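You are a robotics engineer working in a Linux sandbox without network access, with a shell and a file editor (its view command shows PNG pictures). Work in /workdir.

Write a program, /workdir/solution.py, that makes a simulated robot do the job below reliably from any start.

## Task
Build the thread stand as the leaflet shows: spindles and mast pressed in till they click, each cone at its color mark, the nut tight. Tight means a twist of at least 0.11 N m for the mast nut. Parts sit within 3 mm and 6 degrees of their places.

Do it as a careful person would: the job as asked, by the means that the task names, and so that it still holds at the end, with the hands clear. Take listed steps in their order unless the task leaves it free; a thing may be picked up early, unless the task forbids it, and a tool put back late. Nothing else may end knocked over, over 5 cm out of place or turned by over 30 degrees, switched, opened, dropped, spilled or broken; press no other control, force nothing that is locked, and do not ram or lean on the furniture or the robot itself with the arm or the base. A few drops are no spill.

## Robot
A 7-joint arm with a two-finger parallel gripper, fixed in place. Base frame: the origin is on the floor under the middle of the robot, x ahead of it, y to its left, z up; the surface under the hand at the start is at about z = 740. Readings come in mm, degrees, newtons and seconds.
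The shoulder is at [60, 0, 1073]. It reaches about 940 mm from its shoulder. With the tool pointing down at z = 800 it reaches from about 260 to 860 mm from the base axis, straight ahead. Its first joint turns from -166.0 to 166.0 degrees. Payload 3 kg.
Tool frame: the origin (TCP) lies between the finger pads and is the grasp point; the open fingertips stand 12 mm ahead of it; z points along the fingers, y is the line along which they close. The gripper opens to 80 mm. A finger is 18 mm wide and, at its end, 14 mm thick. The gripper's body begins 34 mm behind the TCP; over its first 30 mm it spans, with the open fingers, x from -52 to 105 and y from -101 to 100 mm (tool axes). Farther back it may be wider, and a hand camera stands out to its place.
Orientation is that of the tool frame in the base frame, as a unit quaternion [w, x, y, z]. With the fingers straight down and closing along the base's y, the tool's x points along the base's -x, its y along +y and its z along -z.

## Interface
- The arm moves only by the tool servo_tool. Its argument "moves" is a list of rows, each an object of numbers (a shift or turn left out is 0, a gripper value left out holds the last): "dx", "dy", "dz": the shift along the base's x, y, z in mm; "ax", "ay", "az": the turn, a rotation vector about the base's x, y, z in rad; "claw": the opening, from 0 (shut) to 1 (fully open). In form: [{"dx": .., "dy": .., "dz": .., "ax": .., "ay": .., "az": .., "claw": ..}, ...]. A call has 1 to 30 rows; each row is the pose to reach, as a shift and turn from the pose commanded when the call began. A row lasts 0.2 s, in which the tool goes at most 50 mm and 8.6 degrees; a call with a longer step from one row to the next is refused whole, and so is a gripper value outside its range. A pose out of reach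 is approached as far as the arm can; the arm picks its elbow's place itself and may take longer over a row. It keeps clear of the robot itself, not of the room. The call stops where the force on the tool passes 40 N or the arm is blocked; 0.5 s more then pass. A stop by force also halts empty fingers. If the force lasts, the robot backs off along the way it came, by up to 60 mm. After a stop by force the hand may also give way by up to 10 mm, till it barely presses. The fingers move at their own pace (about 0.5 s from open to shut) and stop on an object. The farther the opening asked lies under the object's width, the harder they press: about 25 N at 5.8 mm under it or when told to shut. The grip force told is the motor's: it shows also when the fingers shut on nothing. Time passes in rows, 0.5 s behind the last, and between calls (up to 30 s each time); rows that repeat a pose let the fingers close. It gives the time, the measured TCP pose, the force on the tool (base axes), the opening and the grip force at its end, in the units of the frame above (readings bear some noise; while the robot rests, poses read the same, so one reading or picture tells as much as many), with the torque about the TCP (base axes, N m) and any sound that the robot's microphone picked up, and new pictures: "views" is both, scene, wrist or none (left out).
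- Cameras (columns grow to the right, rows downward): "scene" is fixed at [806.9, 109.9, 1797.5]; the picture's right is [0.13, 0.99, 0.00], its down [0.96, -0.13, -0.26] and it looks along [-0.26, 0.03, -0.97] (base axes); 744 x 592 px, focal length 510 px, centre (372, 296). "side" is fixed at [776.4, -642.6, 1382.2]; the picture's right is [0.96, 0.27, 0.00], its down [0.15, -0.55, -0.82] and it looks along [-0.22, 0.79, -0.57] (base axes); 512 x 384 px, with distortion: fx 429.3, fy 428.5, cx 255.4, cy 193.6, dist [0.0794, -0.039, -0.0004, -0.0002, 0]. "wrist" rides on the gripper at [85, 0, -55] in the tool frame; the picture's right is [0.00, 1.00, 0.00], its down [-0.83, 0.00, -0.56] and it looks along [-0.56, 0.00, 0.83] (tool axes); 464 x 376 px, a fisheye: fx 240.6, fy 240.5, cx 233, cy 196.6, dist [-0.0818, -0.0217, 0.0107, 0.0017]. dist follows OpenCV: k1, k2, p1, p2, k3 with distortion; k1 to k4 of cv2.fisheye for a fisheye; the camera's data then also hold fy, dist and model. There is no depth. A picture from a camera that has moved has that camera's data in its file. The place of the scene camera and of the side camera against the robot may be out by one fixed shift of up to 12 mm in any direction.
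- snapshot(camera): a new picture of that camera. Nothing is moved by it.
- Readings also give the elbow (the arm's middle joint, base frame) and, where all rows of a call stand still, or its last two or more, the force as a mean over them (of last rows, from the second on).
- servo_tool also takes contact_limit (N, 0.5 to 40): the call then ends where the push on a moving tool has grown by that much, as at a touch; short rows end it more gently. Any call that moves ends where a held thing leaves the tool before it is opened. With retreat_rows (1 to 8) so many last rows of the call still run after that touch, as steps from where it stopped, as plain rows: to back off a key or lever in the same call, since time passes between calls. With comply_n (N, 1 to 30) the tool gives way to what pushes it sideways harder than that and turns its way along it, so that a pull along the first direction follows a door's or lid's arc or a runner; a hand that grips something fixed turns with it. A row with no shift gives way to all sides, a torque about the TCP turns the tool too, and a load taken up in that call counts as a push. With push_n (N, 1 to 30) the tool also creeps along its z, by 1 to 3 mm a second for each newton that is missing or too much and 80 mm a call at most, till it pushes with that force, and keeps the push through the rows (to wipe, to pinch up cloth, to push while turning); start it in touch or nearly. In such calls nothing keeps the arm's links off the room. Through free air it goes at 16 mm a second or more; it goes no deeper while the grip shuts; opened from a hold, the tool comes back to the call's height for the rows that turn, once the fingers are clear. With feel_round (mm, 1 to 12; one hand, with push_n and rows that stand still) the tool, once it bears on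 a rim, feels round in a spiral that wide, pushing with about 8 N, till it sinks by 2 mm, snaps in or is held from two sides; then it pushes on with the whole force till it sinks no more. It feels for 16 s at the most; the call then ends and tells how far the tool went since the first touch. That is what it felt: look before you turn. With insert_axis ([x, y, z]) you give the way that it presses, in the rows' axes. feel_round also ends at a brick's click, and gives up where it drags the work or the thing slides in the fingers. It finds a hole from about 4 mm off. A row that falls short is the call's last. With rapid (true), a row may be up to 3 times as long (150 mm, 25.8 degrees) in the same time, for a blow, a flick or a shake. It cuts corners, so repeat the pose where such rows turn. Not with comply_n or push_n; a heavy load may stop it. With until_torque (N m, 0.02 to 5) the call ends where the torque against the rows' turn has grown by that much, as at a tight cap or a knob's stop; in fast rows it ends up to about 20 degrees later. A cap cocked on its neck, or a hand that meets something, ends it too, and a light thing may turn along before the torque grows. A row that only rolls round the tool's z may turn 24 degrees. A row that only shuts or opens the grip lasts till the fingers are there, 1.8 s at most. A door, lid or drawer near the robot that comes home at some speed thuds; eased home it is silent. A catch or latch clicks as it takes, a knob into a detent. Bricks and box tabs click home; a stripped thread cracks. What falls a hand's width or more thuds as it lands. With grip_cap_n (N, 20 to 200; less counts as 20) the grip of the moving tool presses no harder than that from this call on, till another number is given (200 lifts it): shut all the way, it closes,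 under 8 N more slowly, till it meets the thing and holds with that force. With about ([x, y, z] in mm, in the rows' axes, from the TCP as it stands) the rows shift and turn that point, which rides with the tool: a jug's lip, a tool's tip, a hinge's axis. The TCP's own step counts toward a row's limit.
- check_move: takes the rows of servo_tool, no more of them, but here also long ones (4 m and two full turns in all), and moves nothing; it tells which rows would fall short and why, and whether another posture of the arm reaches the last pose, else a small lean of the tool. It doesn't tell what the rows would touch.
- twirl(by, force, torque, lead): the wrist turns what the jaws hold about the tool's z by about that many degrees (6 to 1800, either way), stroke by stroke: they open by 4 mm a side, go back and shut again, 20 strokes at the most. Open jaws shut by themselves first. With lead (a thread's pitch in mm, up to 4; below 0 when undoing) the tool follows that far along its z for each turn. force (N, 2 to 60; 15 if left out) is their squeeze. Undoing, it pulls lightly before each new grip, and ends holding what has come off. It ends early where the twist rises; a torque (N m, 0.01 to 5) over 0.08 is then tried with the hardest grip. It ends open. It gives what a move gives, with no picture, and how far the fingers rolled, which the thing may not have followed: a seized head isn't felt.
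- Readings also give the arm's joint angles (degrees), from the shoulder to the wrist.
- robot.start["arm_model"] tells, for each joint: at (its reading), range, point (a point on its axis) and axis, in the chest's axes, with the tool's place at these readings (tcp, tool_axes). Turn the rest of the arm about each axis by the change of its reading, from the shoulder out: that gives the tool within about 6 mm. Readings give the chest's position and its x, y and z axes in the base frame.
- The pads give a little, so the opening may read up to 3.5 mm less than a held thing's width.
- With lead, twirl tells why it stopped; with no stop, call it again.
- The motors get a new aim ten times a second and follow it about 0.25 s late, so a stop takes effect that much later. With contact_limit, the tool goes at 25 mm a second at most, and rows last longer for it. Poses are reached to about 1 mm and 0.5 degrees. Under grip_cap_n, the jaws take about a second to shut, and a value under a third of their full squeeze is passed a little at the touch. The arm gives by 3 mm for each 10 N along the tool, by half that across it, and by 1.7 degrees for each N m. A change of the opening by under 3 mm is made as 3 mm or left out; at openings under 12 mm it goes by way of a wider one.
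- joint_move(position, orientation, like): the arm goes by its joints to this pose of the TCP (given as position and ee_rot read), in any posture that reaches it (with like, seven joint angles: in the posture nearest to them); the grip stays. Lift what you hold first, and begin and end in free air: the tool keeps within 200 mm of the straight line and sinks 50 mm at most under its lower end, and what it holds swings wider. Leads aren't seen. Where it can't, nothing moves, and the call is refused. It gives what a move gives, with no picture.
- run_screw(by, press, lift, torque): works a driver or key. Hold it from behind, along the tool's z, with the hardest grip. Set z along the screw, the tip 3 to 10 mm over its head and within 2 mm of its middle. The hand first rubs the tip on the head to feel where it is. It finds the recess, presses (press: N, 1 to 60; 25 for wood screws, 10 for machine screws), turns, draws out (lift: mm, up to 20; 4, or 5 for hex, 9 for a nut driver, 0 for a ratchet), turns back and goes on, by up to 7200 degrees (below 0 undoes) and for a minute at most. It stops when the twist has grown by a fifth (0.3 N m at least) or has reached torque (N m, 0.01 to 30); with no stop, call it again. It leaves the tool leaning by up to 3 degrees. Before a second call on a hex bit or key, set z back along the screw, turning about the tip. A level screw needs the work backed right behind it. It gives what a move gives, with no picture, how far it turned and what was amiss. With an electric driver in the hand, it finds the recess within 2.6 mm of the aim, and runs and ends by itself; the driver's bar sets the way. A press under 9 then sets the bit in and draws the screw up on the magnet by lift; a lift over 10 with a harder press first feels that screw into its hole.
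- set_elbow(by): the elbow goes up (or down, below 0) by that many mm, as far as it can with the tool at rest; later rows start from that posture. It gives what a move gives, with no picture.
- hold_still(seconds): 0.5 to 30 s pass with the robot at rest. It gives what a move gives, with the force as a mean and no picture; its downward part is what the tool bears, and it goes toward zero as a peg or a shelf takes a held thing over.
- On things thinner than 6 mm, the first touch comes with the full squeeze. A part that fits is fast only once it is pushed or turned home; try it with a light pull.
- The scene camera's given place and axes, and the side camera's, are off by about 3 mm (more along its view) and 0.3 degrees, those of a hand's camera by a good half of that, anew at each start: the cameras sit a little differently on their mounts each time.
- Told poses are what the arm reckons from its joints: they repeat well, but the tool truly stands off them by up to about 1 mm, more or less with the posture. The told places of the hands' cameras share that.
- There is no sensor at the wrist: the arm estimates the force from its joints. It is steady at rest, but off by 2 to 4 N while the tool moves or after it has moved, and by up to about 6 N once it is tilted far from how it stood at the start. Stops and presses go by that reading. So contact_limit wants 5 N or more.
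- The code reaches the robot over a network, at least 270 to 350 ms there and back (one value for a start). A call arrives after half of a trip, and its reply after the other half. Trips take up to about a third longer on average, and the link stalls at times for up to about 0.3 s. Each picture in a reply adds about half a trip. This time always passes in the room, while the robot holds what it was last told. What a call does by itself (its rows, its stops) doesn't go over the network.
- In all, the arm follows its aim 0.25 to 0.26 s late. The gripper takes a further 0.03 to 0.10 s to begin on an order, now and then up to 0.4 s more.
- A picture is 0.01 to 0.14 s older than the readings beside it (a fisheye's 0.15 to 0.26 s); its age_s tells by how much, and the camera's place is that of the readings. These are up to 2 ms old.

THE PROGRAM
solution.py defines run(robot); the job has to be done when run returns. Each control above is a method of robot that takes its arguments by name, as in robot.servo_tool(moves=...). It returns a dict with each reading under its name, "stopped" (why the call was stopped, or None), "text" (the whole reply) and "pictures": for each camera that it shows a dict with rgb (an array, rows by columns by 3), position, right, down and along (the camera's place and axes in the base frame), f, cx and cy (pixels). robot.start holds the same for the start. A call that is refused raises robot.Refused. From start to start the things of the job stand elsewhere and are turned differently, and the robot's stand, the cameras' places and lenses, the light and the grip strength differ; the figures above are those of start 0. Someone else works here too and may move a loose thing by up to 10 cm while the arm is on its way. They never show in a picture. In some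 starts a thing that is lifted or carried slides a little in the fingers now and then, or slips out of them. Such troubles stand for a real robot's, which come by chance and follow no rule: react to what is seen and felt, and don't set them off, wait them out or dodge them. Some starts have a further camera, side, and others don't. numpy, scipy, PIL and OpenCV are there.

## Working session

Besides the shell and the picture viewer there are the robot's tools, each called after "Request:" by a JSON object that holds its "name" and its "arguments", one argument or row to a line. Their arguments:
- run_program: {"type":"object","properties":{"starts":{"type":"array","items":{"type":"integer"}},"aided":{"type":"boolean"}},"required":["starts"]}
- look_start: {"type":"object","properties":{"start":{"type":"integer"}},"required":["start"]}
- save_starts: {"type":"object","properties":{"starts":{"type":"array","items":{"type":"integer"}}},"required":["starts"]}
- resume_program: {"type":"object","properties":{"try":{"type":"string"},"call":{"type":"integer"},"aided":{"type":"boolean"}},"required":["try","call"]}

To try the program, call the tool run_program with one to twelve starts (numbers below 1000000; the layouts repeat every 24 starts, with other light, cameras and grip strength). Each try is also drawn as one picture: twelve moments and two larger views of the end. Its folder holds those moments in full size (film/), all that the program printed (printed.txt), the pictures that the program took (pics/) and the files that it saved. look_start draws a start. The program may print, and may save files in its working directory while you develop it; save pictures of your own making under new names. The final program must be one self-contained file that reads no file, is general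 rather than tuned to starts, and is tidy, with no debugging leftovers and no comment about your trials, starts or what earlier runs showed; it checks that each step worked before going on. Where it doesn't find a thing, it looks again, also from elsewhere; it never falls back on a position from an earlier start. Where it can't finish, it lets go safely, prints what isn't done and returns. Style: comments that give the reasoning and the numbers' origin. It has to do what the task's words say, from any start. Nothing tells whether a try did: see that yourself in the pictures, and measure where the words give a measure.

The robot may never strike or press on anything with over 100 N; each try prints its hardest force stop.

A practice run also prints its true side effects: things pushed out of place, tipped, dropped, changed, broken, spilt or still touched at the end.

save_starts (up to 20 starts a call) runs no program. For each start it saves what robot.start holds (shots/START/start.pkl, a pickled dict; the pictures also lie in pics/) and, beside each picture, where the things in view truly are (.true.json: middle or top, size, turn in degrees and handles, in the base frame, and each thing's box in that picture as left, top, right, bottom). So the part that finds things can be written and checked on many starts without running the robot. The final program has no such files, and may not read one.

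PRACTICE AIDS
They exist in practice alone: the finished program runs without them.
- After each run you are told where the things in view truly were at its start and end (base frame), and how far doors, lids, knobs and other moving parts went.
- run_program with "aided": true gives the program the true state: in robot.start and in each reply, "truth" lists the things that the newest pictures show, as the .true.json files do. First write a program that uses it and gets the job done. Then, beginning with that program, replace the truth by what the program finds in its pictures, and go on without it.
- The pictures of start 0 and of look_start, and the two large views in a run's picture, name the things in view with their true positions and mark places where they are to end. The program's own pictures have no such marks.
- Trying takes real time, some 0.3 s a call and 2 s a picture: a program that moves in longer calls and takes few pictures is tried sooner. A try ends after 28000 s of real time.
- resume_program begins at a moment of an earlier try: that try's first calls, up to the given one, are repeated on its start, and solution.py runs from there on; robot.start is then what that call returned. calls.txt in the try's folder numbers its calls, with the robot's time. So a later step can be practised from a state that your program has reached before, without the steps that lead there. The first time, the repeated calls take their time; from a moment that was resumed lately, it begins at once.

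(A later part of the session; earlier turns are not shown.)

```bash
cd /workdir && cat src/a_base.py src/b_view.py src/c_shapes.py
```

```text
"""Builds the thread stand of the leaflet.

Order of work (the leaflet's): spindles, foam pads, cone holders, lower mast, cones, upper
mast, guide bar, nut.

Lengths are mm and angles degrees. Once the stand's base has been found, everything is
reckoned in the kit's frame: x along the row of spindle holes, y from that row toward the
leaflet, z up with the table at TABLE. The kit's dimensions were measured in close views of
the hand camera; where the kit stands and where its parts lie is found anew in every run.
"""
import heapq
from copy import copy
from functools import cached_property, lru_cache
from itertools import islice, permutations, product

import cv2
import numpy as np
from scipy.optimize import least_squares
from scipy.spatial import ConvexHull
from scipy.spatial.transform import Rotation

EX, EY, UP = np.eye(3)

TABLE, BOARD, BASE = 740.0, 749.0, 771.0           # heights of the three top faces
TABLE_AREA = (-555, 555, -340, 330)                # x from, x to, y from, y to
BOARD_AREA = (-410, 410, -286, 34)
BASE_AREA = (-152, 152, -161, -61)
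LEAFLET_AREA = (-225, 225, 28, 330)
RACK_AREA, RACK = (-402, -168, -25, 5), 767.0      # the block that the rods come in
SPINDLE_HOLES = np.array([[x, -127.0, BASE] for x in (-112.5, -37.5, 37.5, 112.5)])
MAST_HOLE = np.array([0.0, -81.0, BASE])
BASE_HOLES = np.vstack([SPINDLE_HOLES, MAST_HOLE])
HOLE_DEPTH = 16.0


class Failed(Exception):
    """A step did not work; the message says what was seen or felt."""


# ---------------------------------------------------------------------------- geometry

def unit(v):
    return v / (np.linalg.norm(v, axis=-1, keepdims=True) + 1e-12)


def length(v):
    return float(np.linalg.norm(v))


def turn(vector):
    """Matrix of a rotation vector given in degrees."""
    return Rotation.from_rotvec(vector, degrees=True).as_matrix()


def turn_between(start, end):
    """Rotation vector, in degrees, that takes one orientation to another."""
    return Rotation.from_matrix(end @ start.T).as_rotvec(degrees=True)


def angle_between(a, b):
    return float(np.degrees(np.arctan2(length(np.cross(a, b)), a @ b)))


def swing(a, b):
    """Rotation vector of the least turn from direction a to direction b."""
    axis = np.cross(a, b)
    if length(axis) < 1e-9:
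        axis = np.cross(a, EX + 0.1 * EY)
    return unit(axis) * angle_between(a, b)


def compass(heading):
    return np.array([np.cos(np.radians(heading)), np.sin(np.radians(heading)), 0.0])


def tilted(tilt, heading):
    """The direction that leans from straight up by tilt toward heading."""
    return np.cos(np.radians(tilt)) * UP + np.sin(np.radians(tilt)) * compass(heading)


def bearing(v):
    return float(np.degrees(np.arctan2(v[1], v[0])))


def wrap(angle, middle=0.0):
    return (angle - middle + 180) % 360 - 180 + middle


def hand_down(heading, tilt=0.0):
    """Tool axes with the fingers down and the hand camera facing along heading.

    A tilt above 0 makes the fingers point toward the heading, too.
    """
    ahead = compass(heading)
    across = np.cross(UP, ahead)
    return turn(-tilt * across) @ np.column_stack([-ahead, across, -UP])


def heading_and_lean(axes):
    """Splits tool axes into a heading and the lean (a rotation vector) away from plumb."""
    lean = swing(-UP, axes[:, 2])
    return bearing(-(turn(-lean) @ axes[:, 0])), lean


def inside(area, points, margin=0.0):
    x, y = points[..., 0], points[..., 1]
    return ((x > area[0] - margin) & (x < area[1] + margin)
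            & (y > area[2] - margin) & (y < area[3] + margin))


class Pose:
    """A frame: its origin, and its axes as the columns of a matrix."""

    def __init__(self, origin, axes):
        self.origin, self.axes = np.array(origin, float), np.array(axes, float)

    def __matmul__(self, other):
        return Pose(self.out(other.origin), self.axes @ other.axes)

    def inverse(self):
        return Pose(-self.origin @ self.axes, self.axes.T)

    def out(self, points):
        """From this frame to the one that it is given in."""
        return points @ self.axes.T + self.origin

    def into(self, points):
        return (points - self.origin) @ self.axes

    def shifted(self, by):
        return Pose(self.origin + by, self.axes)

    def at_height(self, z):
        return self.shifted((z - self.origin[2]) * UP)


IDENTITY = Pose(np.zeros(3), np.eye(3))


# ---------------------------------------------------------------------------- pictures

# Brightness and two colour differences. Taken of logarithms, they let shade cancel.
TONE = np.array([[1 / 3, 1 / 3, 1 / 3], [1.2, 0, -1.2], [0.8, -1.6, 0.8]], np.float32).T
DARK = 25           # added first, so that the grain in dark places makes no edges
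EDGE = 0.02         # the change of tone per pixel of a faint edge, about twice the grain's

# Hue and its half width, saturation, brightness. The board's wood has hue 34, saturation 0.4.
COLOURS = {"red": (-4, 16, (0.55, 1), (0.1, 9)), "orange": (21, 9, (0.58, 1), (0.55, 9)),
           "yellow": (48, 12, (0.65, 1), (0.2, 9)), "green": (120, 40, (0.35, 1), (0.08, 9)),
           "blue": (230, 30, (0.42, 1), (0.1, 9)), "dark": (0, 180, (0, 0.36), (0, 0.6)),
           "white": (0, 180, (0, 0.22), (0.55, 9))}


class View:
    """A picture with its camera (pinhole, radial or fisheye), placed in the kit's frame."""

    def __init__(self, picture, kit=IDENTITY, mount=np.zeros(6), white=np.ones(3)):
        self.picture, self.white = picture, white
        axes = np.column_stack([picture["right"], picture["down"], picture["along"]])
        told = Pose(picture["position"], Rotation.from_matrix(axes).as_matrix())
        self.pose = kit.inverse() @ told @ Pose(mount[:3], turn(mount[3:]))
        self.focal = np.array([picture["f"], picture.get("fy") or picture["f"]], float)
        self.centre = np.array([picture["cx"], picture["cy"]], float)
        self.fisheye = picture.get("model") == "fisheye"
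        self.dist = np.asarray(picture.get("dist", np.zeros(5)), float)
        self.hand = None            # the hand's blocks, where they may hide things

    @cached_property
    def rgb(self):
        return cv2.GaussianBlur(np.asarray(self.picture["rgb"], np.float32), (0, 0), 0.5)

    def project(self, points):
        q = self.pose.into(points)
        k = self.dist
        if self.fisheye:
            r = np.hypot(q[..., 0], q[..., 1]) + 1e-9
            t = np.minimum(np.arctan2(r, q[..., 2]), 1.4)
            s = t * t
            scale = t * (1 + s * (k[0] + s * (k[1] + s * (k[2] + s * k[3])))) / r
        else:
            depth = np.maximum(q[..., 2], 1.0)
            s = np.minimum((q[..., 0] ** 2 + q[..., 1] ** 2) / depth ** 2, 1.5)
            scale = (1 + s * (k[0] + s * (k[1] + s * k[4]))) / depth
        return q[..., :2] * scale[..., None] * self.focal + self.centre

    def shows(self, pixels):
        """Which pixels lie in the picture and, for the fisheye, in its image circle."""
        rows, columns = self.rgb.shape[:2]
        ok = inside((0, columns - 1, 0, rows - 1), pixels, -3)
        if self.fisheye:
            ok &= np.linalg.norm(pixels - self.centre, axis=-1) < 0.92 * self.focal[0]
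        return ok

    def colours(self, pixels):
        return sample(self.rgb, pixels)

    @cached_property
    def edges(self):
        return edge_field(self.rgb)

    @cached_property
    def hsv(self):
        """Colours without the light's cast, and brightness against most of the picture's."""
        balanced = cv2.GaussianBlur(self.rgb, (0, 0), 1.0) / self.white * self.white.mean()
        hsv = cv2.cvtColor(balanced.astype(np.float32), cv2.COLOR_RGB2HSV)
        rows, columns = hsv.shape[:2]
        hsv[..., 2] /= np.percentile(hsv[rows // 9:2 * rows // 3, columns // 5:-columns // 5, 2], 70)
        return hsv

    def has_colour(self, colour, points):
        """Whether the picture has this colour where the points show (0 to 1)."""
        hue, width, (s_low, s_high), (v_low, v_high) = COLOURS[colour]
        h, s, v = np.moveaxis(self.hsv, 2, 0)
        mask = (abs(wrap(h - hue)) <= width) & (s >= s_low) & (s <= s_high) & (v > v_low) & (v < v_high)
        return sample(mask.astype(np.float32), self.project(points))


def edge_field(rgb):
    """Each pixel's edge as a vector at twice its angle, near 1 long at a clear edge."""
    tone = np.log(cv2.GaussianBlur(rgb, (0, 0), 0.7) + DARK) @ TONE
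    gx, gy = (cv2.Sobel(tone, cv2.CV_32F, i, 1 - i) / 8 for i in (1, 0))
    xx, yy, xy = (cv2.GaussianBlur(v.sum(axis=2), (0, 0), 0.8) for v in (gx * gx, gy * gy, gx * gy))
    return np.dstack([xx - yy, 2 * xy]) / (xx + yy + EDGE ** 2)[..., None]


def sample(image, pixels):
    """Values of an image between its pixels."""
    flat = pixels.reshape(-1, pixels.shape[-2], 2).astype(np.float32)
    values = cv2.remap(image, flat, None, cv2.INTER_LINEAR, borderMode=cv2.BORDER_REPLICATE)
    return values.reshape(pixels.shape[:-1] + image.shape[2:])


class Plan:
    """A picture redrawn to scale on a level plane; columns run along x and rows along y."""

    def __init__(self, view, area, z, step):
        self.corner, self.step = np.array([area[0], area[2], z], float), step
        x, y = np.meshgrid(np.arange(area[0], area[1], step), np.arange(area[2], area[3], step))
        self.points = np.dstack([x, y, np.full_like(x, z)]).astype(float)
        pixels = view.project(self.points)
        self.rgb, self.valid = view.colours(pixels), view.shows(pixels)

    def point(self, column, row):
        return self.corner + self.step * np.array([column, row, 0.0])


def disc(radius):
    size = 2 * int(round(radius)) + 1
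    return cv2.getStructuringElement(cv2.MORPH_ELLIPSE, (size, size))


def dark_holes(view, area, z, diameter):
    """Middles of round dark holes in a bright level face."""
    plan = Plan(view, area, z, diameter / 12)
    grey = cv2.GaussianBlur(plan.rgb.mean(axis=2), (0, 0), 1.0)
    # Closing with a disc wider than the hole gives the brightness of the face round it.
    depth = 1 - grey / (cv2.morphologyEx(grey, cv2.MORPH_CLOSE, disc(11)) + 1)
    count, labels, stats, _ = cv2.connectedComponentsWithStats(
        ((depth > 0.4) & plan.valid).astype(np.uint8))
    holes = []
    for i in range(1, count):
        _, _, width, height, size = stats[i]
        if 35 < size < 230 and max(width, height) < 1.4 * min(width, height) \
                and size > 0.62 * width * height:
            rows, columns = np.nonzero(cv2.dilate((labels == i).astype(np.uint8), disc(2)))
            weight = np.clip(depth[rows, columns] - 0.2, 0, 0.35)
            holes.append(plan.point(columns @ weight / weight.sum(), rows @ weight / weight.sum()))
    return np.array(holes).reshape(-1, 3)


def match_holes(found, pattern, tolerance):
    """Lays a rigid pattern of holes on the found ones; gives pairs (pattern index, point)."""
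    best, best_cost = [], np.inf
    for i, j in zip(*np.triu_indices(len(pattern), 1)):
        span = pattern[j] - pattern[i]
        gaps = np.linalg.norm(found[:, None] - found[None], axis=-1)
        for a, b in zip(*np.nonzero(abs(gaps - length(span)) < tolerance)):
            axes = turn(UP * (bearing(found[b] - found[a]) - bearing(span)))
            laid = (pattern - (pattern[i] + pattern[j]) / 2) @ axes.T + (found[a] + found[b]) / 2
            miss = np.linalg.norm(laid[:, None] - found[None], axis=-1)
            # Of two equal matches, the one that turns the pattern less wins.
            cost = np.minimum(miss.min(axis=1), tolerance).sum() + 0.2 * tolerance * (1 - axes[0, 0])
            if cost < best_cost:
                best_cost = cost
                best = [(k, found[m.argmin()]) for k, m in enumerate(miss) if m.min() < tolerance]
    return best


def kit_in_scene(view):
    """The kit's frame as the scene camera shows it, and how well it matches (up to 1).

    The wooden board with the white base and bar on it is matched at every turn. Wood is
    told from the grey table and the white parts by red exceeding blue.
    """
    step, half = 6.0, 450
    plan = Plan(view, (-600, 1500, -1350, 1350), BOARD + 8, step)
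    red, blue = plan.rgb[..., 0], plan.rgb[..., 2]
    warmth = cv2.GaussianBlur((red - blue) / (red + blue + 60) * plan.valid, (0, 0), 1.0)
    x, y = np.meshgrid(*[np.arange(-half, half + 1, step)] * 2)
    middle = np.array([0.0, (BOARD_AREA[2] + BOARD_AREA[3]) / 2, 0.0])
    best = (-1.0, IDENTITY)
    for yaw in range(0, 360, 3):
        axes = turn(UP * yaw)
        points = np.dstack([x, y, 0 * x]) @ axes + middle
        white = inside(BASE_AREA, points) | inside((-130, 130, -11, 11), points)
        wood = inside(BOARD_AREA, points) & ~white
        used = inside(BOARD_AREA, points, 36)
        template = ((wood - wood[used].mean()) * used).astype(np.float32)
        match = cv2.matchTemplate(warmth, template, cv2.TM_CCORR)
        _, _, _, (column, row) = cv2.minMaxLoc(match)
        patch = warmth[row:row + len(x), column:column + len(x)]
        quality = np.corrcoef(patch[used], template[used])[0, 1]
        origin = plan.point(column, row) + [half, half, 0] - axes @ middle
        kit = Pose([origin[0], origin[1], 0], axes)
        # The leaflet faces whoever works here, so the robot is in front of the board.
        if quality > best[0] and kit.into(np.zeros(3))[1] < BOARD_AREA[2]:
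            best = (quality, kit)
    return best[1], best[0]


def calibrate(sightings, kit):
    """Fits the kit's place and turn, and the hand camera's mount, to sightings of the base's holes.

    The kit's height is kept, as pictures from above can't tell it from the mount's. The
    spreads that hold the mount are the stated ones (2 mm, more along the view, 0.2 degrees). Also gives the
    error that is left, in pixels.
    """
    def frames(x):
        return kit @ Pose([x[0], x[1], 0], turn(UP * x[2])), x[3:]

    def misses(x):
        frame, mount = frames(x)
        pixels = [(View(picture, frame, mount).project(BASE_HOLES[index]) - seen).ravel() / 0.5
                  for picture, index, seen in sightings]
        return np.concatenate(pixels + [x[3:6] / [2, 2, 4], x[6:] / 0.2])

    best = least_squares(misses, np.zeros(9), loss="soft_l1", f_scale=2.0)
    return *frames(best.x), 0.5 * float(np.sqrt(np.mean(best.fun[:-6] ** 2)))


# ---------------------------------------------------------------------------- shapes

class Block:
    """A box, given by its limits (x from, x to, y from, y to, z from, z to) in a frame."""

    def __init__(self, limits, frame=IDENTITY):
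        low, high = np.array(limits[::2], float), np.array(limits[1::2], float)
        self.half = (high - low) / 2
        self.pose = frame @ Pose((high + low) / 2, np.eye(3))

    def distance(self, points):
        q = abs(self.pose.into(points)) - self.half
        return np.linalg.norm(np.maximum(q, 0), axis=-1) + np.minimum(q.max(axis=-1), 0)

    def skin(self, spacing):
        """Points on its faces."""
        ticks = [np.linspace(-h, h, int(np.ceil(2 * h / spacing)) + 1) for h in self.half]
        grid = np.stack(np.meshgrid(*ticks), axis=-1).reshape(-1, 3)
        return self.pose.out(grid[(abs(grid) > self.half - 1e-6).any(axis=1)])


class Kind:
    """A sort of part.

    profile is its outline as (height, radius) from the foot up, bores are the radii of the
    holes in its foot and top, and grip is the TCP's height over its foot when it is held.
    """

    def __init__(self, name, colour, profile, bores, grip):
        self.name, self.colour, self.bores, self.grip = name, colour, bores, grip
        self.heights, self.radii = np.array(profile, float).T
        self.height, self.width = self.heights[-1], 2 * self.radii.max()
        self.rod = self.height > 4 * self.width     # can stand only in a hole

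    def radius(self, height):
        return np.interp(height, self.heights, self.radii)

    def width_at(self, height):
        """What the pads close on when the TCP is at this height."""
        return 2 * float(self.radius(height + np.arange(-12, 6)).max())

    @cached_property
    def rests(self):
        """The ways it lies still on a level floor, as (tilt, height of its middle).

        They are the sides of its outline's hull that have its centre of mass over them.
        """
        h = np.linspace(0, self.height, 60)
        mass = np.array([0, np.average(h, weights=self.radius(h) ** 2) - self.height / 2])
        outline = np.c_[self.radii, self.heights - self.height / 2]
        hull = ConvexHull(np.vstack([outline, outline * [-1, 1]]))
        return [(float(np.degrees(np.arccos(np.clip(-up, -1, 1)))), -offset)
                for (out, up, offset), (a, b) in zip(hull.equations, hull.points[hull.simplices])
                if out > -1e-6 and 0 < (mass - a) @ (b - a) < (b - a) @ (b - a)]


# Parts are held near their tops, so that the hand's body stays over their neighbours. The
# nut's grip keeps the fingertips 4 mm over its foot, clear of the bar while it is turned.
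SPINDLE = Kind("spindle", None, [(0, 2.5), (2, 4), (84, 4), (91, 2.5)], (0, 0), 80)
LOWER_MAST = Kind("lower mast", "dark", [(0, 3.5), (16, 4), (16.1, 6.8), (116, 6.8)], (0, 4.7), 105)
UPPER_MAST = Kind("upper mast", None, [(0, 3.5), (16, 4), (16.1, 5.9), (116, 5.9), (116.1, 3),
                                       (132.5, 3)], (0, 0), 105)
PAD = Kind("foam pad", "dark", [(0, 26), (8, 26)], (5.2, 5.2), 12)
HOLDER = Kind("cone holder", "white", [(0, 16.4), (37.8, 11.3)], (4.1, 4.1), 29)
NUT = Kind("nut", "orange", [(0, 6.5), (6, 6.5), (6.1, 12.1), (16, 12.1)], (2.9, 2.9), 16)
BAR = Kind("guide bar", "white", [(0, 11), (8, 11)], (3.5, 3.5), 4)
CONES = {colour: Kind(colour + " cone", colour, [(0, 21.5), (5.5, 21), (9.5, 26.9), (94.6, 19.5),
                                                 (99, 12), (106, 11.2)], (19, 8.6), 87)
         for colour in ("red", "yellow", "green", "blue")}


class Part:
    """A round part somewhere. Its pose has the origin at its middle and z toward its top."""

    def __init__(self, kind, middle, axis=UP):
        self.kind = kind
        self.pose = Pose(middle, turn(swing(UP, np.asarray(axis, float))))
        self.squash = 1.0       # foam between the fingers is narrower along its y
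        self.extent = np.hypot(kind.height, kind.width) / 2

    @classmethod
    def standing(cls, kind, foot):
        return cls(kind, np.asarray(foot, float) + UP * kind.height / 2)

    @property
    def middle(self):
        return self.pose.origin

    @property
    def axis(self):
        return self.pose.axes[:, 2]

    @property
    def tilt(self):
        return angle_between(self.axis, UP)

    def point(self, height):
        """The point of its axis so far above its foot."""
        return self.middle + self.axis * (height - self.kind.height / 2)

    def moved(self, frame):
        other = copy(self)
        other.pose = frame @ self.pose
        return other

    def shifted(self, by):
        return self.moved(IDENTITY.shifted(by))

    def distance(self, points):
        q = self.pose.into(points)
        half = self.kind.height / 2
        radial = np.hypot(q[..., 0], q[..., 1]) - self.kind.radius(q[..., 2] + half)
        axial = abs(q[..., 2]) - half
        return (np.hypot(np.maximum(radial, 0), np.maximum(axial, 0))
                + np.minimum(np.maximum(radial, axial), 0))

    def skin(self, spacing):
        heights = np.linspace(0, self.kind.height, int(self.kind.height / spacing) + 2)
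        angles = np.radians(np.arange(0, 360, 30))
        h, a = (v.ravel() for v in np.meshgrid(heights, angles))
        r = self.kind.radius(h)
        return self.pose.out(np.c_[r * np.cos(a), r * np.sin(a), h - self.kind.height / 2])

    def outline(self, eye, spacing=2.5):
        """Points and tangents of the edges that face the eye, and which of them are bold.

        Outlines against the background and the rims of bores are bold; a crease between two
        faces that are both in sight may show little.
        """
        kind = self.kind
        eye = self.pose.into(eye) + UP * kind.height / 2
        away, toward = np.hypot(eye[0], eye[1]), np.arctan2(eye[1], eye[0])
        h = np.r_[0, kind.heights, kind.height]
        r = np.r_[kind.bores[0], kind.radii, kind.bores[1]]
        normal = unit(np.c_[np.diff(h), -np.diff(r)])       # of each face: outward, upward
        # A face is in sight at the angles a from the eye's side where gain * cos(a) > bar.
        gain = normal[:, 0] * away
        bar = normal[:, 0] * r[:-1] - normal[:, 1] * (eye[2] - h[:-1])
        rows = []
        for i in np.nonzero(r)[0]:
            a = np.linspace(0, 2 * np.pi, int(np.clip(6.3 * r[i] / spacing, 24, 48)), False)
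            faces = [j for j in (i - 1, i) if 0 <= j < len(gain)]
            in_sight = sum((gain[j] * np.cos(a) > bar[j]).astype(int) for j in faces)
            a, bold = a[in_sight > 0] + toward, in_sight[in_sight > 0] == 1
            rows.append(np.c_[r[i] * np.cos(a), r[i] * np.sin(a), h[i] + 0 * a,
                              -np.sin(a), np.cos(a), 0 * a, bold])
        for j in np.nonzero((abs(bar) < abs(gain)) & (np.diff(h) > 2))[0]:
            count = int(np.clip((h[j + 1] - h[j]) / spacing, 2, 24))
            t = (np.arange(count)[:, None] + 0.5) / count
            for a in toward + np.array([-1, 1]) * np.arccos(bar[j] / gain[j]):
                start, end = (np.array([r[k] * np.cos(a), r[k] * np.sin(a), h[k]])
                              for k in (j, j + 1))
                rows.append(np.c_[start + t * (end - start),
                                  np.tile(np.r_[unit(end - start), 1], (count, 1))])
        rows = np.vstack(rows)
        rows[:, [1, 4]] *= self.squash
        return (self.pose.out(rows[:, :3] - UP * kind.height / 2),
                rows[:, 3:6] @ self.pose.axes.T, rows[:, 6] > 0)


class Bar(Part):
    """The guide bar, 260 by 22 by 8 mm. Its pose has x along it."""

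    BLOCK = Block((-130, 130, -11, 11, -4, 4))
    HOLES = np.array([[x, 0.0, 4.0] for x in (0, -112.5, -37.5, 37.5, 112.5)])
    RADII = (3.5, 2.3, 2.3, 2.3, 2.3)       # the hole for the stud, and the thread eyes

    def __init__(self, middle, heading=0.0):
        super().__init__(BAR, middle)
        self.pose, self.extent = Pose(middle, turn(UP * heading)), 130.0

    def distance(self, points):
        return self.BLOCK.distance(self.pose.into(points))

    def skin(self, spacing):
        return self.pose.out(self.BLOCK.skin(spacing))

    def outline(self, eye, spacing=5.0):
        eye, half, rows = self.pose.into(eye), self.BLOCK.half, []
        for along, side, level in product((0, 1), (-1, 1), (-1, 1)):
            in_sight = int(side * eye[1 - along] > half[1 - along]) + int(level * eye[2] > half[2])
            for t in np.arange(5 - half[along], half[along] - 4.9, spacing / (1 + 2 * along)):
                point = half * [side, side, level]
                point[along] = t
                rows += [np.r_[point, np.eye(3)[along], in_sight == 1]] * (in_sight > 0)
        for hole, radius in zip(self.HOLES * [1, 1, np.sign(eye[2])], self.RADII):
            rows += [np.r_[hole + radius * compass(a), compass(a + 90), 1] for a in range(0, 360, 24)]
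        rows = np.array(rows)
        return self.pose.out(rows[:, :3]), rows[:, 3:6] @ self.pose.axes.T, rows[:, 6] > 0


def hand_blocks(opening, frame=IDENTITY):
    """The gripper in the tool's frame: (fingers, body, hand camera).

    The sizes are the stated ones, told apart into boxes from pictures of the hand.
    """
    fingers = []
    for side in (-1, 1):
        for inner, outer, z in ((0, 14, (-5, 12)), (2, 20, (-20, -5)), (4, 26, (-34, -20))):
            y = sorted(side * (opening / 2 + v) for v in (inner, outer))
            fingers.append(Block((-9.5, 9.5, *y, *z), frame))
    body = [Block(limits, frame) for limits in (
        (-21, 21, -100, 100, -50, -41), (-30, 30, -103, 103, -120, -50),
        (-21, 21, -92, 92, -41, -34), (-52, -30, -16, 16, -87, -42))]
    return fingers, body, [Block((30, 110, -16, 16, -95, -47), frame)]


def fixtures():
    """What stays where it is. The table is taken to go on, as the robot's stand is as high."""
    # The leaflet leans back by 32 degrees from the board's rear edge.
    leaflet = Block((-213, 213, 0, 60, -10, 302), Pose([0, 34, BOARD], turn(-32 * EX)))
    rests = [Block((x - 5, x + 5, -20, 20, BOARD, 765)) for x in (-100, 100)]
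    return [Block((-3000, 3000, -3000, 3000, 0, TABLE)), Block((*BOARD_AREA, 700, BOARD)),
            Block((*BASE_AREA, 700, BASE)), Block((*RACK_AREA, 700, RACK)), leaflet, *rests]


def floor_under(points):
    """The height of the table, board, rack or base under points."""
    z = np.full(points.shape[:-1], TABLE)
    for area, top in ((BOARD_AREA, BOARD), (RACK_AREA, RACK), (BASE_AREA, BASE)):
        z = np.where(inside(area, points), top, z)
    return z


def clearance(points, things, most=60.0):
    """The least distance from points to things, counted up to most."""
    middle = (points.min(axis=0) + points.max(axis=0)) / 2
    reach = np.linalg.norm(points - middle, axis=1).max()
    for thing in things:
        if thing.distance(middle) - reach < most:
            most = min(most, thing.distance(points).min())
    return float(most)
```

```bash
cd /workdir && cat src/d_fit.py src/e_arm.py
```

```text
# ---------------------------------------------------------------------------- seeing parts

def edges_in(view, part, covers=()):
    """The part's edges that the view shows: points, tangents, and which of them are bold."""
    eye = view.pose.origin
    points, tangents, bold = part.outline(eye)
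    shown = view.shows(view.project(points))
    toward = unit(eye - points)[:, None]
    # Walk from each point toward the camera and see whether something is in the way.
    shown &= part.distance(points[:, None] + toward * np.array([[3], [8], [20]])).min(axis=1) > -0.7
    steps = np.linspace(0.01, 0.95, 40)[:, None]
    rays = points[:, None] + (eye - points)[:, None] * steps
    middle_ray = part.middle + (eye - part.middle) * steps
    for cover in [*covers, *(view.hand or ())]:
        if cover.distance(middle_ray).min() < part.extent + 5:
            shown &= cover.distance(rays).min(axis=1) > 0.3
    return points[shown], tangents[shown], bold[shown], bold[shown].sum() / max(bold.sum(), 1)


def normals_in(view, points, tangents):
    pixels = view.project(points)
    along = unit(view.project(points + 0.2 * tangents) - pixels)
    return pixels, np.c_[-along[:, 1], along[:, 0]]


def likeness(views, part, covers=(), shifts=np.zeros((1, 3))):
    """How well the pictures' edges follow the part's (up to 1), for each shift.

    Creases count only where they help, as the light may leave them unseen.
    """
    total, weights = np.zeros(len(shifts)), 0.0
    for view in views:
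        points, tangents, bold, share = edges_in(view, part, covers)
        if bold.sum() < 8:
            continue
        _, n = normals_in(view, points, tangents)
        doubled = np.c_[n[:, 0] ** 2 - n[:, 1] ** 2, 2 * n[:, 0] * n[:, 1]]
        match = (sample(view.edges, view.project(points + shifts[:, None])) * doubled).sum(axis=2)
        total += share * np.maximum(match[:, bold].mean(axis=1), match.mean(axis=1))
        weights += share
    return total / max(weights, 0.6)


def slide(views, part, reach, covers=(), ways=(EX, EY)):
    """The best place for the part within reach along the ways, and its likeness there."""
    ticks = np.linspace(-reach, reach, 2 * int(min(reach / 1.2, 12) if len(ways) > 1 else 2 * reach) + 1)
    shifts = np.array(list(product(ticks, repeat=len(ways)))) @ np.array(ways)
    scores = likeness(views, part, covers, shifts)
    best = (scores - 0.04 * (np.linalg.norm(shifts, axis=1) / reach) ** 2).argmax()
    return part.shifted(shifts[best]), float(scores[best])


def nearest_edges(view, pixels, normals, reach):
    """How far along each normal the picture's edge lies (pixels), and how clear it is."""
    ticks = np.arange(-reach - 1.5, reach + 1.6, 0.5)
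    along = normals[:, ::-1] * [1, -1]
    across = pixels[:, None] + normals[:, None] * ticks[:, None]
    rgb = sum(view.colours(across + k * along[:, None]) for k in (-1, 0, 1)) / 3
    # No logarithm here: it would pull each edge toward its dark side.
    tone = rgb / (rgb.mean(axis=1, keepdims=True) + DARK) @ TONE
    change = np.linalg.norm(tone[:, 4:] - tone[:, :-4], axis=2) / 2
    ticks = ticks[2:-2]
    middle = change[:, 1:-1]
    peak = (middle >= change[:, :-2]) & (middle >= change[:, 2:])
    clear = middle ** 2 / (middle ** 2 + (1.5 * EDGE) ** 2) * peak
    i = (clear * middle ** 0.25 * np.exp(-0.5 * (ticks[1:-1] / reach) ** 2)).argmax(axis=1)
    rows = np.arange(len(i))
    before, at, after = (change[rows, i + k] for k in range(3))
    between = np.clip((after - before) / (2 * (2 * at - before - after) + 1e-9), -0.5, 0.5)
    return ticks[i + 1] + 0.5 * between, clear[rows, i]


def fit(views, guess, spread, covers=(), frame=np.eye(3), pivot=None, reaches=(4, 3, 2, 2, 1.5)):
    """Moves a part till its edges lie on those of the pictures.

    spread says how far it may stray from the guess: three shifts and three turns (about the
    pivot, else its middle) along the axes of the frame.
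    """
    pivot = guess.middle if pivot is None else pivot

    def motion(x):
        axes = turn(frame @ x[3:])
        return Pose(pivot + frame @ x[:3] - axes @ pivot, axes)

    x, hold = np.zeros(6), np.diag(1 / np.array(spread, float) ** 2)
    for reach in reaches:
        now = motion(x)
        nudges = [motion(x + 0.1 * e) @ now.inverse() for e in np.eye(6)]
        rates, misses, weights = [np.zeros((0, 6))], [[]], [[]]
        for view in views:
            points, tangents, bold, _ = edges_in(view, guess.moved(now), covers)
            if len(points) >= 8:
                pixels, normals = normals_in(view, points, tangents)
                miss, clear = nearest_edges(view, pixels, normals, reach)
                rates.append(np.column_stack([((view.project(nudge.out(points)) - pixels)
                                               * normals).sum(axis=1) / 0.1 for nudge in nudges]))
                misses.append(miss)
                weights.append(clear * np.where(bold, 1, 0.5))
        rates, misses, weights = np.vstack(rates), np.concatenate(misses), np.concatenate(weights)
        step = np.zeros(6)
        for _ in range(4):      # edges that lie far off belong to something else
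            w = weights / (1 + ((misses - rates @ step) / (reach / 3)) ** 2)
            step = np.linalg.solve((rates.T * w) @ rates + hold, rates.T @ (w * misses) - hold @ x)
        x += step
    return guess.moved(motion(x))


def nearest_views(views, point, most=3):
    """The views that show the point from nearest, clear of the fingers."""
    def shown(view):
        ray = point + (view.pose.origin - point) * np.linspace(0.02, 0.98, 60)[:, None]
        return view.shows(view.project(point)) and clearance(ray, view.hand or (), 3) > 2
    return sorted(filter(shown, views), key=lambda view: length(view.pose.origin - point))[:most]


def resting_poses(kind, place):
    """How a part may rest with its middle over a place: (standing or leaning, fallen over)."""
    half, foot = kind.height / 2, kind.radii[0]
    ring = np.array([compass(a) for a in range(0, 360, 15)])
    floors = floor_under(place + ring * (foot + 15))
    place = place * [1, 1, 0]
    up = [Part(kind, place + UP * (floor + half)) for floor in np.unique(floors)]
    if np.ptp(floors) > 0:      # one side on a step, leaning away from it
        downhill = unit((floors.mean() - floors) @ ring)
        for tilt in np.radians([12, 20, 32]):
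            z = floors.min() + foot * np.sin(tilt) + half * np.cos(tilt)
            up.append(Part(kind, place + UP * z, np.cos(tilt) * UP + np.sin(tilt) * downhill))
    fallen = [Part(kind, place + UP * (floor_under(place) + height), tilted(tilt, heading))
              for tilt, height in kind.rests if tilt > 1 and (kind is not PAD or tilt < 179)
              for heading in range(0, 360 if tilt < 179 else 1, 15)]
    return up, fallen


def settle(views, part, covers=()):
    """Fits a part that is nearly placed, held to stand where it seems to. Gives its likeness."""
    if part.kind.rod and part.tilt < 10:        # on the bottom of a hole, with a little play
        part = fit(views, part, (1.5, 1.5, 0.3, 0.7, 0.7, 1), covers, pivot=part.point(0))
        return part, likeness(views, part, covers)[0]
    if part.kind is BAR:        # too narrow to show its roll
        part = fit(views, part, (4, 4, 3, 0.1, 2, 5), covers, part.pose.axes)
        return part, likeness(views, part, covers)[0]
    free = fit(views, part, (4, 4, 3, 8, 8, 8), covers)
    free_score, foot = likeness(views, free, covers)[0], free.point(0)
    floor = floor_under(foot + np.array([EX, -EX, EY, -EY]) * 0.35 * part.kind.radii[0])
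    if free.tilt < 9 and np.ptp(floor) == 0 and abs(foot[2] - floor[0]) < 4:
        standing = copy(free)
        standing.pose = Pose([*free.middle[:2], floor[0] + part.kind.height / 2],
                             turn(swing(free.axis, UP)) @ free.pose.axes)
        standing = fit(views, standing, (3, 3, 0.6, 0.01, 0.01, 3), covers)
        score = likeness(views, standing, covers)[0]
        if free.tilt < 4 or score > free_score - 0.03:
            return standing, score
    return free, free_score


def colour_share(views, part):
    """How much of the part's body has its kind's colour."""
    kind = part.kind
    if kind.colour is None:
        return 1.0
    points = np.array([part.point(h) + part.pose.axes @ compass(a) * 0.7 * kind.radius(h)
                       for h in kind.height * np.array([0.25, 0.5, 0.7]) for a in range(0, 360, 45)])
    return max(float(view.has_colour(kind.colour, points).mean()) for view in views)


SEEN, SURE = 0.55, 0.72     # likeness: a part scores about 0.85, and what isn't one under 0.5
ROD_SEEN = 0.4              # enough where the place is known, as for bright steel against wood


def recognise(views, kind, place, reach, covers=(), fallen_too=True):
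    """The part of this kind that best explains the pictures round a place, and its likeness."""
    views = nearest_views(views, place)
    best = (None, 0.0)
    for poses in resting_poses(kind, place)[:1 + fallen_too] if views else ():
        tried = sorted((slide(views, pose, reach, covers) for pose in poses), key=lambda t: -t[1])
        for part, score in tried[:3]:
            if score > max(0.2, best[1] - 0.3):
                part, score = settle(views, part, covers)
                if score > best[1] and colour_share(views, part) > 0.5:
                    best = (part, score)
        if best[1] > SURE:
            break
    return best


def likely_places(views, kind, area):
    """Yields places where the kind's colour gathers, the likeliest first."""
    step = 3.0
    heights = (15, 80) if kind in CONES.values() else (min(kind.height, kind.width) / 2,)
    total = weights = 0
    for view, height in product(views, heights):
        plan = Plan(view, area, BOARD + height, step)
        sign = view.has_colour(kind.colour, plan.points)
        if kind.colour == "white":
            # The table and base are pale, too, but a part has edges running all ways round it.
            edges = edge_field(plan.rgb)
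            every_way = (cv2.GaussianBlur(np.linalg.norm(edges, axis=2), (0, 0), 4.5)
                         - np.linalg.norm(cv2.GaussianBlur(edges, (0, 0), 4.5), axis=2))
            sign = cv2.blur(sign, (7, 7)) * every_way * 3
        elif kind.colour == "dark":     # so is the floor beyond the table
            sign = sign * inside(TABLE_AREA, plan.points, -12)
        weight = plan.valid / np.linalg.norm(plan.points - view.pose.origin, axis=2) ** 3
        if view.hand:       # the lower third of the hand camera's picture is full of fingers
            weight = weight * (view.project(plan.points)[..., 1] < 0.66 * len(view.rgb))
        total, weights = total + weight * sign, weights + weight
    sign = cv2.GaussianBlur(total / (weights + 1e-12), (0, 0), kind.width / 4 / step)
    sign[inside(LEAFLET_AREA, plan.points)] = 0     # it shows pictures of the parts
    while sign.max() > 0.15:
        row, column = np.unravel_index(sign.argmax(), sign.shape)
        cv2.circle(sign, (int(column), int(row)), int(max(20, kind.width / 2) / step), 0, -1)
        yield plan.point(column, row) * [1, 1, 0] + UP * (BOARD + 10)


def discover(views, kind, area, known, wanted):
    """Parts of a kind in an area that aren't among the known things; stops at so many."""
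    if kind is BAR:
        return find_bar(views, area, known)
    found, doubtful = [], []
    places = list(islice(likely_places(views, kind, area), 60))

    def keep(part):
        if len(found) < wanted and clearance(part.middle[None], known + found, 9) > 3:
            found.append(part)

    # First the quick test for standing parts, then the slow one for any pose.
    for fallen_too, enough, tries in ((False, SURE, 45), (True, SEEN + 0.08, 16)):
        free = (place for place in places if len(found) < wanted and clearance(
            place + np.outer((-8, 0, 15), UP), known + found, 5) > 4)
        for place in islice(free, tries):
            part, score = recognise(views, kind, place, 12, known + found, fallen_too)
            if score > enough:
                keep(part)
            elif score > SEEN - 0.05:       # the close look before the grip will tell
                doubtful.append((score, part))
    for _, part in sorted(doubtful, key=lambda pair: -pair[0]):
        keep(part)
    return found


def find_bar(views, area, covers):
    """The bar, found by its row of holes, as a list of one or none."""
    best = ([], SEEN)
    for view, z in product(views, (TABLE + 8, BOARD + 8, BOARD + 20)):
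        holes = dark_holes(view, area, z, 5.5)
        pairs = match_holes(holes[~inside(LEAFLET_AREA, holes)][:40], Bar.HOLES, 2.5)
        if len(pairs) >= 3:
            along = Bar.HOLES[[i for i, _ in pairs], 0]
            way, middle = np.polyfit(along, np.array([point for _, point in pairs]), 1)
            bar, score = settle(nearest_views(views, middle) or [view],
                                Bar(middle - 4 * UP, bearing(way)), covers)
            if score > best[1]:
                best = ([bar], score)
    return best[0]


def streaks(view, kind, area):
    """Yields rods lying flat where the view has a streak of their size, the clearest first.

    Steel mirrors what is round it, so it has no colour of its own; it differs from the floor on
    both its sides, and unlike the edges of the furniture it ends.
    """
    step, radius = 2.0, kind.width / 2
    plan = Plan(view, area, BOARD + radius + 5, step)
    tone = cv2.GaussianBlur(np.log(plan.rgb + DARK) @ TONE, (0, 0), radius / 3 / step)
    free = plan.valid & ~inside(LEAFLET_AREA, plan.points, -8)
    free &= view.project(plan.points)[..., 1] < 0.66 * len(view.rgb)        # above the fingers
    grid = np.dstack(np.meshgrid(*map(np.arange, free.shape[::-1]))).astype(np.float32)
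    half = kind.height / 2 / step
    x, y = np.meshgrid(*[np.arange(-int(half) - 14, int(half) + 15)] * 2)
    headings, scores = np.arange(0, 180, 6), []
    for heading in headings:
        along, across = compass(heading)[:2], compass(heading + 90)[:2]
        left, right = (tone - sample(tone, grid + side * across * (radius + 3) / step)
                       for side in (-1, 1))
        ridge = np.maximum((left * right).sum(axis=2), 0)
        ridge = ridge / (ridge + 0.12 ** 2) * free
        t, on_line = x * along[0] + y * along[1], abs(x * across[0] + y * across[1]) < 1
        body, *ends = (cv2.filter2D(ridge, -1, np.float32(mask / mask.sum())) for mask in (
            on_line & (abs(t) < 0.9 * half), on_line & (abs(t - half - 9) < 5),
            on_line & (abs(t + half + 9) < 5)))
        scores.append(body - 0.6 * np.maximum(*ends))
    scores = np.array(scores)
    while scores.max() > 0.2:
        i, row, column = np.unravel_index(scores.argmax(), scores.shape)
        rod = Part(kind, plan.point(column, row), compass(headings[i]))
        scores[:, rod.distance(plan.points) < 4] = 0
        yield rod


def raised(rod, eye, heights):
    """The rod with its ends moved along their lines of sight to other heights."""
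    ends = [end + (eye - end) * (z - end[2]) / (eye - end)[2]
            for end, z in zip((rod.point(0), rod.point(rod.kind.height)), heights)]
    return Part(rod.kind, (ends[0] + ends[1]) / 2, ends[1] - ends[0])


def find_fallen_rod(views, kind, area, covers, earlier):
    """A rod that lies or leans somewhere, as a list of one or none.

    What the earlier views show at the same place belongs to the furniture.
    """
    def merit(rod):
        before = likeness(nearest_views(earlier, rod.middle), rod, covers)[0]
        sunk = max(0.0, -clearance(rod.skin(10), covers, 0) - 3)
        return (likeness(nearest_views(views, rod.middle), rod, covers)[0]
                - max(0.0, before - 0.15) - sunk / 10)

    tried = []
    for view in views:
        for rod in islice(streaks(view, kind, area), 8):
            eye = view.pose.origin
            flat = raised(rod, eye, [floor_under(rod.middle) + kind.width / 2] * 2)
            before = likeness(nearest_views(earlier, flat.middle), flat, covers)[0]
            tried.append((slide([view], flat, 2.5, covers)[1] - before, flat, eye))
    best = ([], ROD_SEEN)
    for _, flat, eye in sorted(tried, key=lambda t: -t[0])[:5]:
        near = nearest_views(views, flat.middle)
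        levels = flat.middle[2] + np.array([-22, -9, 0, 8, 15, 22, 32, 45])
        levels = levels[levels > TABLE]
        rods = [raised(flat, eye, heights) for heights in product(levels, repeat=2)]
        rods.sort(key=lambda rod: 0.002 * abs(rod.tilt - 90) - likeness(near, rod, covers)[0])
        for rod in [flat] + rods[:2]:
            rod = settle_rod(near, rod, covers)
            if merit(rod) > best[1]:
                best = ([rod], merit(rod))
    return best[0]


def flipped(part):
    return Part(part.kind, part.middle, -part.axis)


def settle_rod(views, rod, covers):
    """Fits a fallen rod: across its length, then along it, where only its ends tell."""
    rod = fit(views, rod, (3, 3, 3, 4, 4, 4), covers)
    rod = slide(views, rod, 14, covers, ways=(rod.axis,))[0]
    return fit(views, rod, (3, 3, 3, 4, 4, 4), covers)


# ---------------------------------------------------------------------------- the arm

class Joints:
    """The arm's model: which poses it reaches with the elbow up, and where its links then are."""

    MARGINS = np.array([6, 6, 6, 2, 8, 6, 8])       # kept from the joints' limits

    def __init__(self, start):
        model = start["arm_model"]
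        chest = Pose(start["chest position"], np.array(start["chest axes"], float).T)
        self.at = np.radians(model["at"])
        self.low, self.high = np.radians(np.array(model["range"], float).T
                                         + [self.MARGINS, -self.MARGINS])
        self.points = chest.out(np.array(model["point"], float))
        self.axes = unit(np.array(model["axis"], float) @ chest.axes.T)
        tool_axes = Rotation.from_matrix(np.array(model["tool_axes"], float).T).as_matrix()
        self.tool = chest @ Pose(model["tcp"], tool_axes)
        self.shoulder = self.points[1]

    def forward(self, q):
        """For rows of joint angles: the joints' points and axes, the TCP and the tool's axes."""
        axes, shift = np.tile(np.eye(3), (len(q), 1, 1)), np.zeros((len(q), 3))
        joint_points, joint_axes = [], []
        for point, axis, angle in zip(self.points, self.axes, (q - self.at).T):
            joint_points.append(axes @ point + shift)
            joint_axes.append(axes @ axis)
            axes = axes @ Rotation.from_rotvec(angle[:, None] * axis).as_matrix()
            shift = joint_points[-1] - axes @ point
        return (np.stack(joint_points, 1), np.stack(joint_axes, 1),
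                axes @ self.tool.origin + shift, axes @ self.tool.axes)

    def solve(self, poses):
        """For poses in the base frame: whether each is reached, and its wrist and elbow."""
        goal, goal_axes = np.array([p.origin for p in poses]), np.array([p.axes for p in poses])
        first = np.array([bearing(p.origin - 200 * p.axes[:, 2] - self.shoulder) for p in poses])
        heading = np.array([heading_and_lean(p.axes)[0] for p in poses])
        q = np.tile([0.0, 10, 0, 110, 0, 60, 0], (len(poses), 1))
        q[:, 0], q[:, 6] = first, wrap(first - heading, -45)
        q = np.radians(q)
        free = np.array([1, 1, 0, 1, 1, 1, 1])      # the third joint at 0 keeps the elbow up
        for _ in range(30):
            points, axes, tcp, tool_axes = self.forward(q)
            miss = np.c_[(goal - tcp) / 300, Rotation.from_matrix(
                goal_axes @ tool_axes.transpose(0, 2, 1)).as_rotvec()]
            rates = np.concatenate([np.cross(axes, tcp[:, None] - points) / 300, axes], 2)
            rates = rates * free[:, None]
            step = rates @ np.linalg.solve(rates.transpose(0, 2, 1) @ rates + 0.002 * np.eye(6),
                                           miss[..., None])
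            q = np.clip(q + np.clip(step[..., 0], -0.35, 0.35), self.low, self.high)
        # An elbow bent by less than 35 degrees is nearly stretched and holds the tool badly.
        reached = (abs(miss).max(axis=1) < 0.004) & (q[:, 3] > np.radians(35))
        return reached, points[:, 4], points[:, 3]


class Slipped(Failed):
    """The held thing has left the fingers."""


class Arm:
    """The robot's calls in the kit's frame, with the commanded pose kept track of."""

    FAST, CAREFUL, SLOW = 45.0, 20.0, 4.0       # mm a row

    def __init__(self, robot):
        self.robot = robot
        self.joints = Joints(robot.start)
        self.kit, self.mount, self.white = IDENTITY, np.zeros(6), np.ones(3)
        self.note(robot.start)
        self.aim = self.pose

    def set_frame(self, kit):
        change = kit.inverse() @ self.kit
        self.kit, self.pose, self.aim = kit, change @ self.pose, change @ self.aim

    @property
    def shoulder(self):
        return self.kit.into(self.joints.shoulder)

    def note(self, reply):
        self.reply = reply
        told = Rotation.from_quat(np.roll(reply["ee_rot"], -1)).as_matrix()
        self.pose = self.kit.inverse() @ Pose(reply["position"], told)
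        self.opening, self.squeeze = reply["opening"], reply["finger_force"]
        return reply

    def reaches(self, poses):
        reached, wrist, elbow = self.joints.solve([self.kit @ p for p in poses])
        return reached, self.kit.into(wrist), self.kit.into(elbow)

    def look(self, camera="wrist"):
        picture = self.robot.snapshot(camera=camera)["pictures"][camera]
        if camera != "wrist":
            return View(picture, self.kit)
        view = View(picture, self.kit, self.mount, self.white)
        fingers, body, _ = hand_blocks(self.opening, self.pose)
        view.hand, view.tool = fingers + body[:3], self.pose
        return view

    def rows(self, path):
        return [dict(zip(("dx", "dy", "dz", "ax", "ay", "az"), map(float, np.r_[
            self.kit.axes @ (pose.origin - self.aim.origin),
            self.kit.axes @ np.radians(turn_between(self.aim.axes, pose.axes))])))
            for pose in path]

    def could_follow(self, path):
        """Asks the robot, which knows its own body and present posture."""
        some = [path[i] for i in np.unique(np.linspace(0, len(path) - 1, 16).round().astype(int))]
        try:
            return "fall short" not in self.robot.check_move(moves=self.rows(some))["text"]
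        except self.robot.Refused:
            return False

    def follow(self, path, opening=None, **options):
        """Runs the poses as rows. Gives why it stopped, or None."""
        for first in range(0, len(path), 30):
            part = path[first:first + 30]
            rows = self.rows(part)
            if opening is not None:
                rows[0]["claw"] = float(np.clip(opening / 80, 0, 1))
            reply = self.note(self.robot.servo_tool(moves=rows, **options))
            stopped = reply["stopped"] or ("out of reach" if "out of reach" in reply["text"] else None)
            self.aim = self.pose if stopped else part[-1]
            if stopped:
                return stopped
        return None

    def move(self, path, opening=None):
        """A move through free air, which has to arrive."""
        stopped = self.follow(path + path[-1:], opening)
        if stopped and "left the tool" in stopped:
            raise Slipped("it slipped out of the fingers")
        if stopped:
            raise Failed("the arm was stopped: " + stopped)
        # Poses are reached to about 1 mm and 0.5 degrees. More than that is left over from
        # a push, which has moved the commanded pose.
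        if self.misses(path[-1]) > 1.3:
            self.aim = self.pose
            self.follow(line(self.aim, path[-1], self.CAREFUL) + path[-1:])
            if self.misses(path[-1]) > 4:
                self.aim = self.pose
                raise Failed("the arm fell short of its pose")

    def misses(self, goal):
        return max(length(self.pose.origin - goal.origin),
                   1.5 * length(turn_between(self.pose.axes, goal.axes)))

    def go(self, goal, speed=CAREFUL, opening=None):
        self.move(line(self.aim, goal, speed), opening)

    def feel(self, goal, limit, speed=SLOW):
        """Goes straight toward the goal till the push grows by limit (N). True at a touch."""
        start = self.aim
        stopped = self.follow(line(start, goal, speed), contact_limit=limit)
        if stopped and "left the tool" in stopped:
            raise Slipped("it slipped out of the fingers")
        if stopped:
            way = unit(goal.origin - start.origin)      # the command stays on the row's line
            self.aim = start.shifted(way * (way @ (self.pose.origin - start.origin)))
        return bool(stopped)

    def feel_round(self, push):
        """Seeks the hole in a spiral, as far round as the robot can find it, and pushes down."""
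        self.follow([self.aim] * 3, push_n=push, feel_round=4, insert_axis=[0, 0, -1])
        self.aim = self.pose

    def grip(self, opening):
        return self.follow([self.aim] * 2, opening)

    def heard(self, *sounds):
        return any(sound in row for row in self.reply["text"].splitlines()
                   if row.startswith("heard") for sound in sounds)


def paced(pose_at, speed):
    """Rows along a path (a pose for each share from 0 to 1), with a gentle start and end."""
    shares = np.linspace(0, 1, 13)
    poses = [pose_at(s) for s in shares]
    turn_rate = min(8.0, 1.0 + speed / 5)       # degrees a row; 8.6 are allowed
    effort = np.cumsum([0] + [max(length(b.origin - a.origin) / speed, 1e-6,
                                  length(turn_between(a.axes, b.axes)) / turn_rate)
                              for a, b in zip(poses, poses[1:])])
    steps = np.ones(int(np.ceil(effort[-1])))
    if len(steps) > 1 and speed > Arm.CAREFUL / 2:
        steps = np.r_[0.5, steps[1:], 0.5]
    return [pose_at(s) for s in np.interp(steps.cumsum() / steps.sum() * effort[-1], effort, shares)]


def line(start, goal, speed):
    spin = turn_between(start.axes, goal.axes)
    return paced(lambda s: Pose(start.origin + s * (goal.origin - start.origin),
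                                turn(s * spin) @ start.axes), speed)


def arc(start, goal, shoulder, speed):
    """Rows that swing round the shoulder, turning the hand the way that its last joint can."""
    def polar(pose, near):
        offset = pose.origin - shoulder
        side = wrap(bearing(offset), near)
        heading, lean = heading_and_lean(pose.axes)
        # The last joint lets the hand face from 119 degrees right to 209 left of the arm.
        return np.r_[side, length(offset[:2]), pose.origin[2],
                     side + wrap(heading - side, 45), turn(-side * UP) @ lean]

    def pose_at(share):
        side, radius, z, heading, *lean = a + share * (b - a)
        return Pose(shoulder + radius * compass(side) + (z - shoulder[2]) * UP,
                    turn(turn(side * UP) @ lean) @ hand_down(heading))

    a = polar(start, 0)
    b = polar(goal, a[0])
    return paced(pose_at, speed)
```

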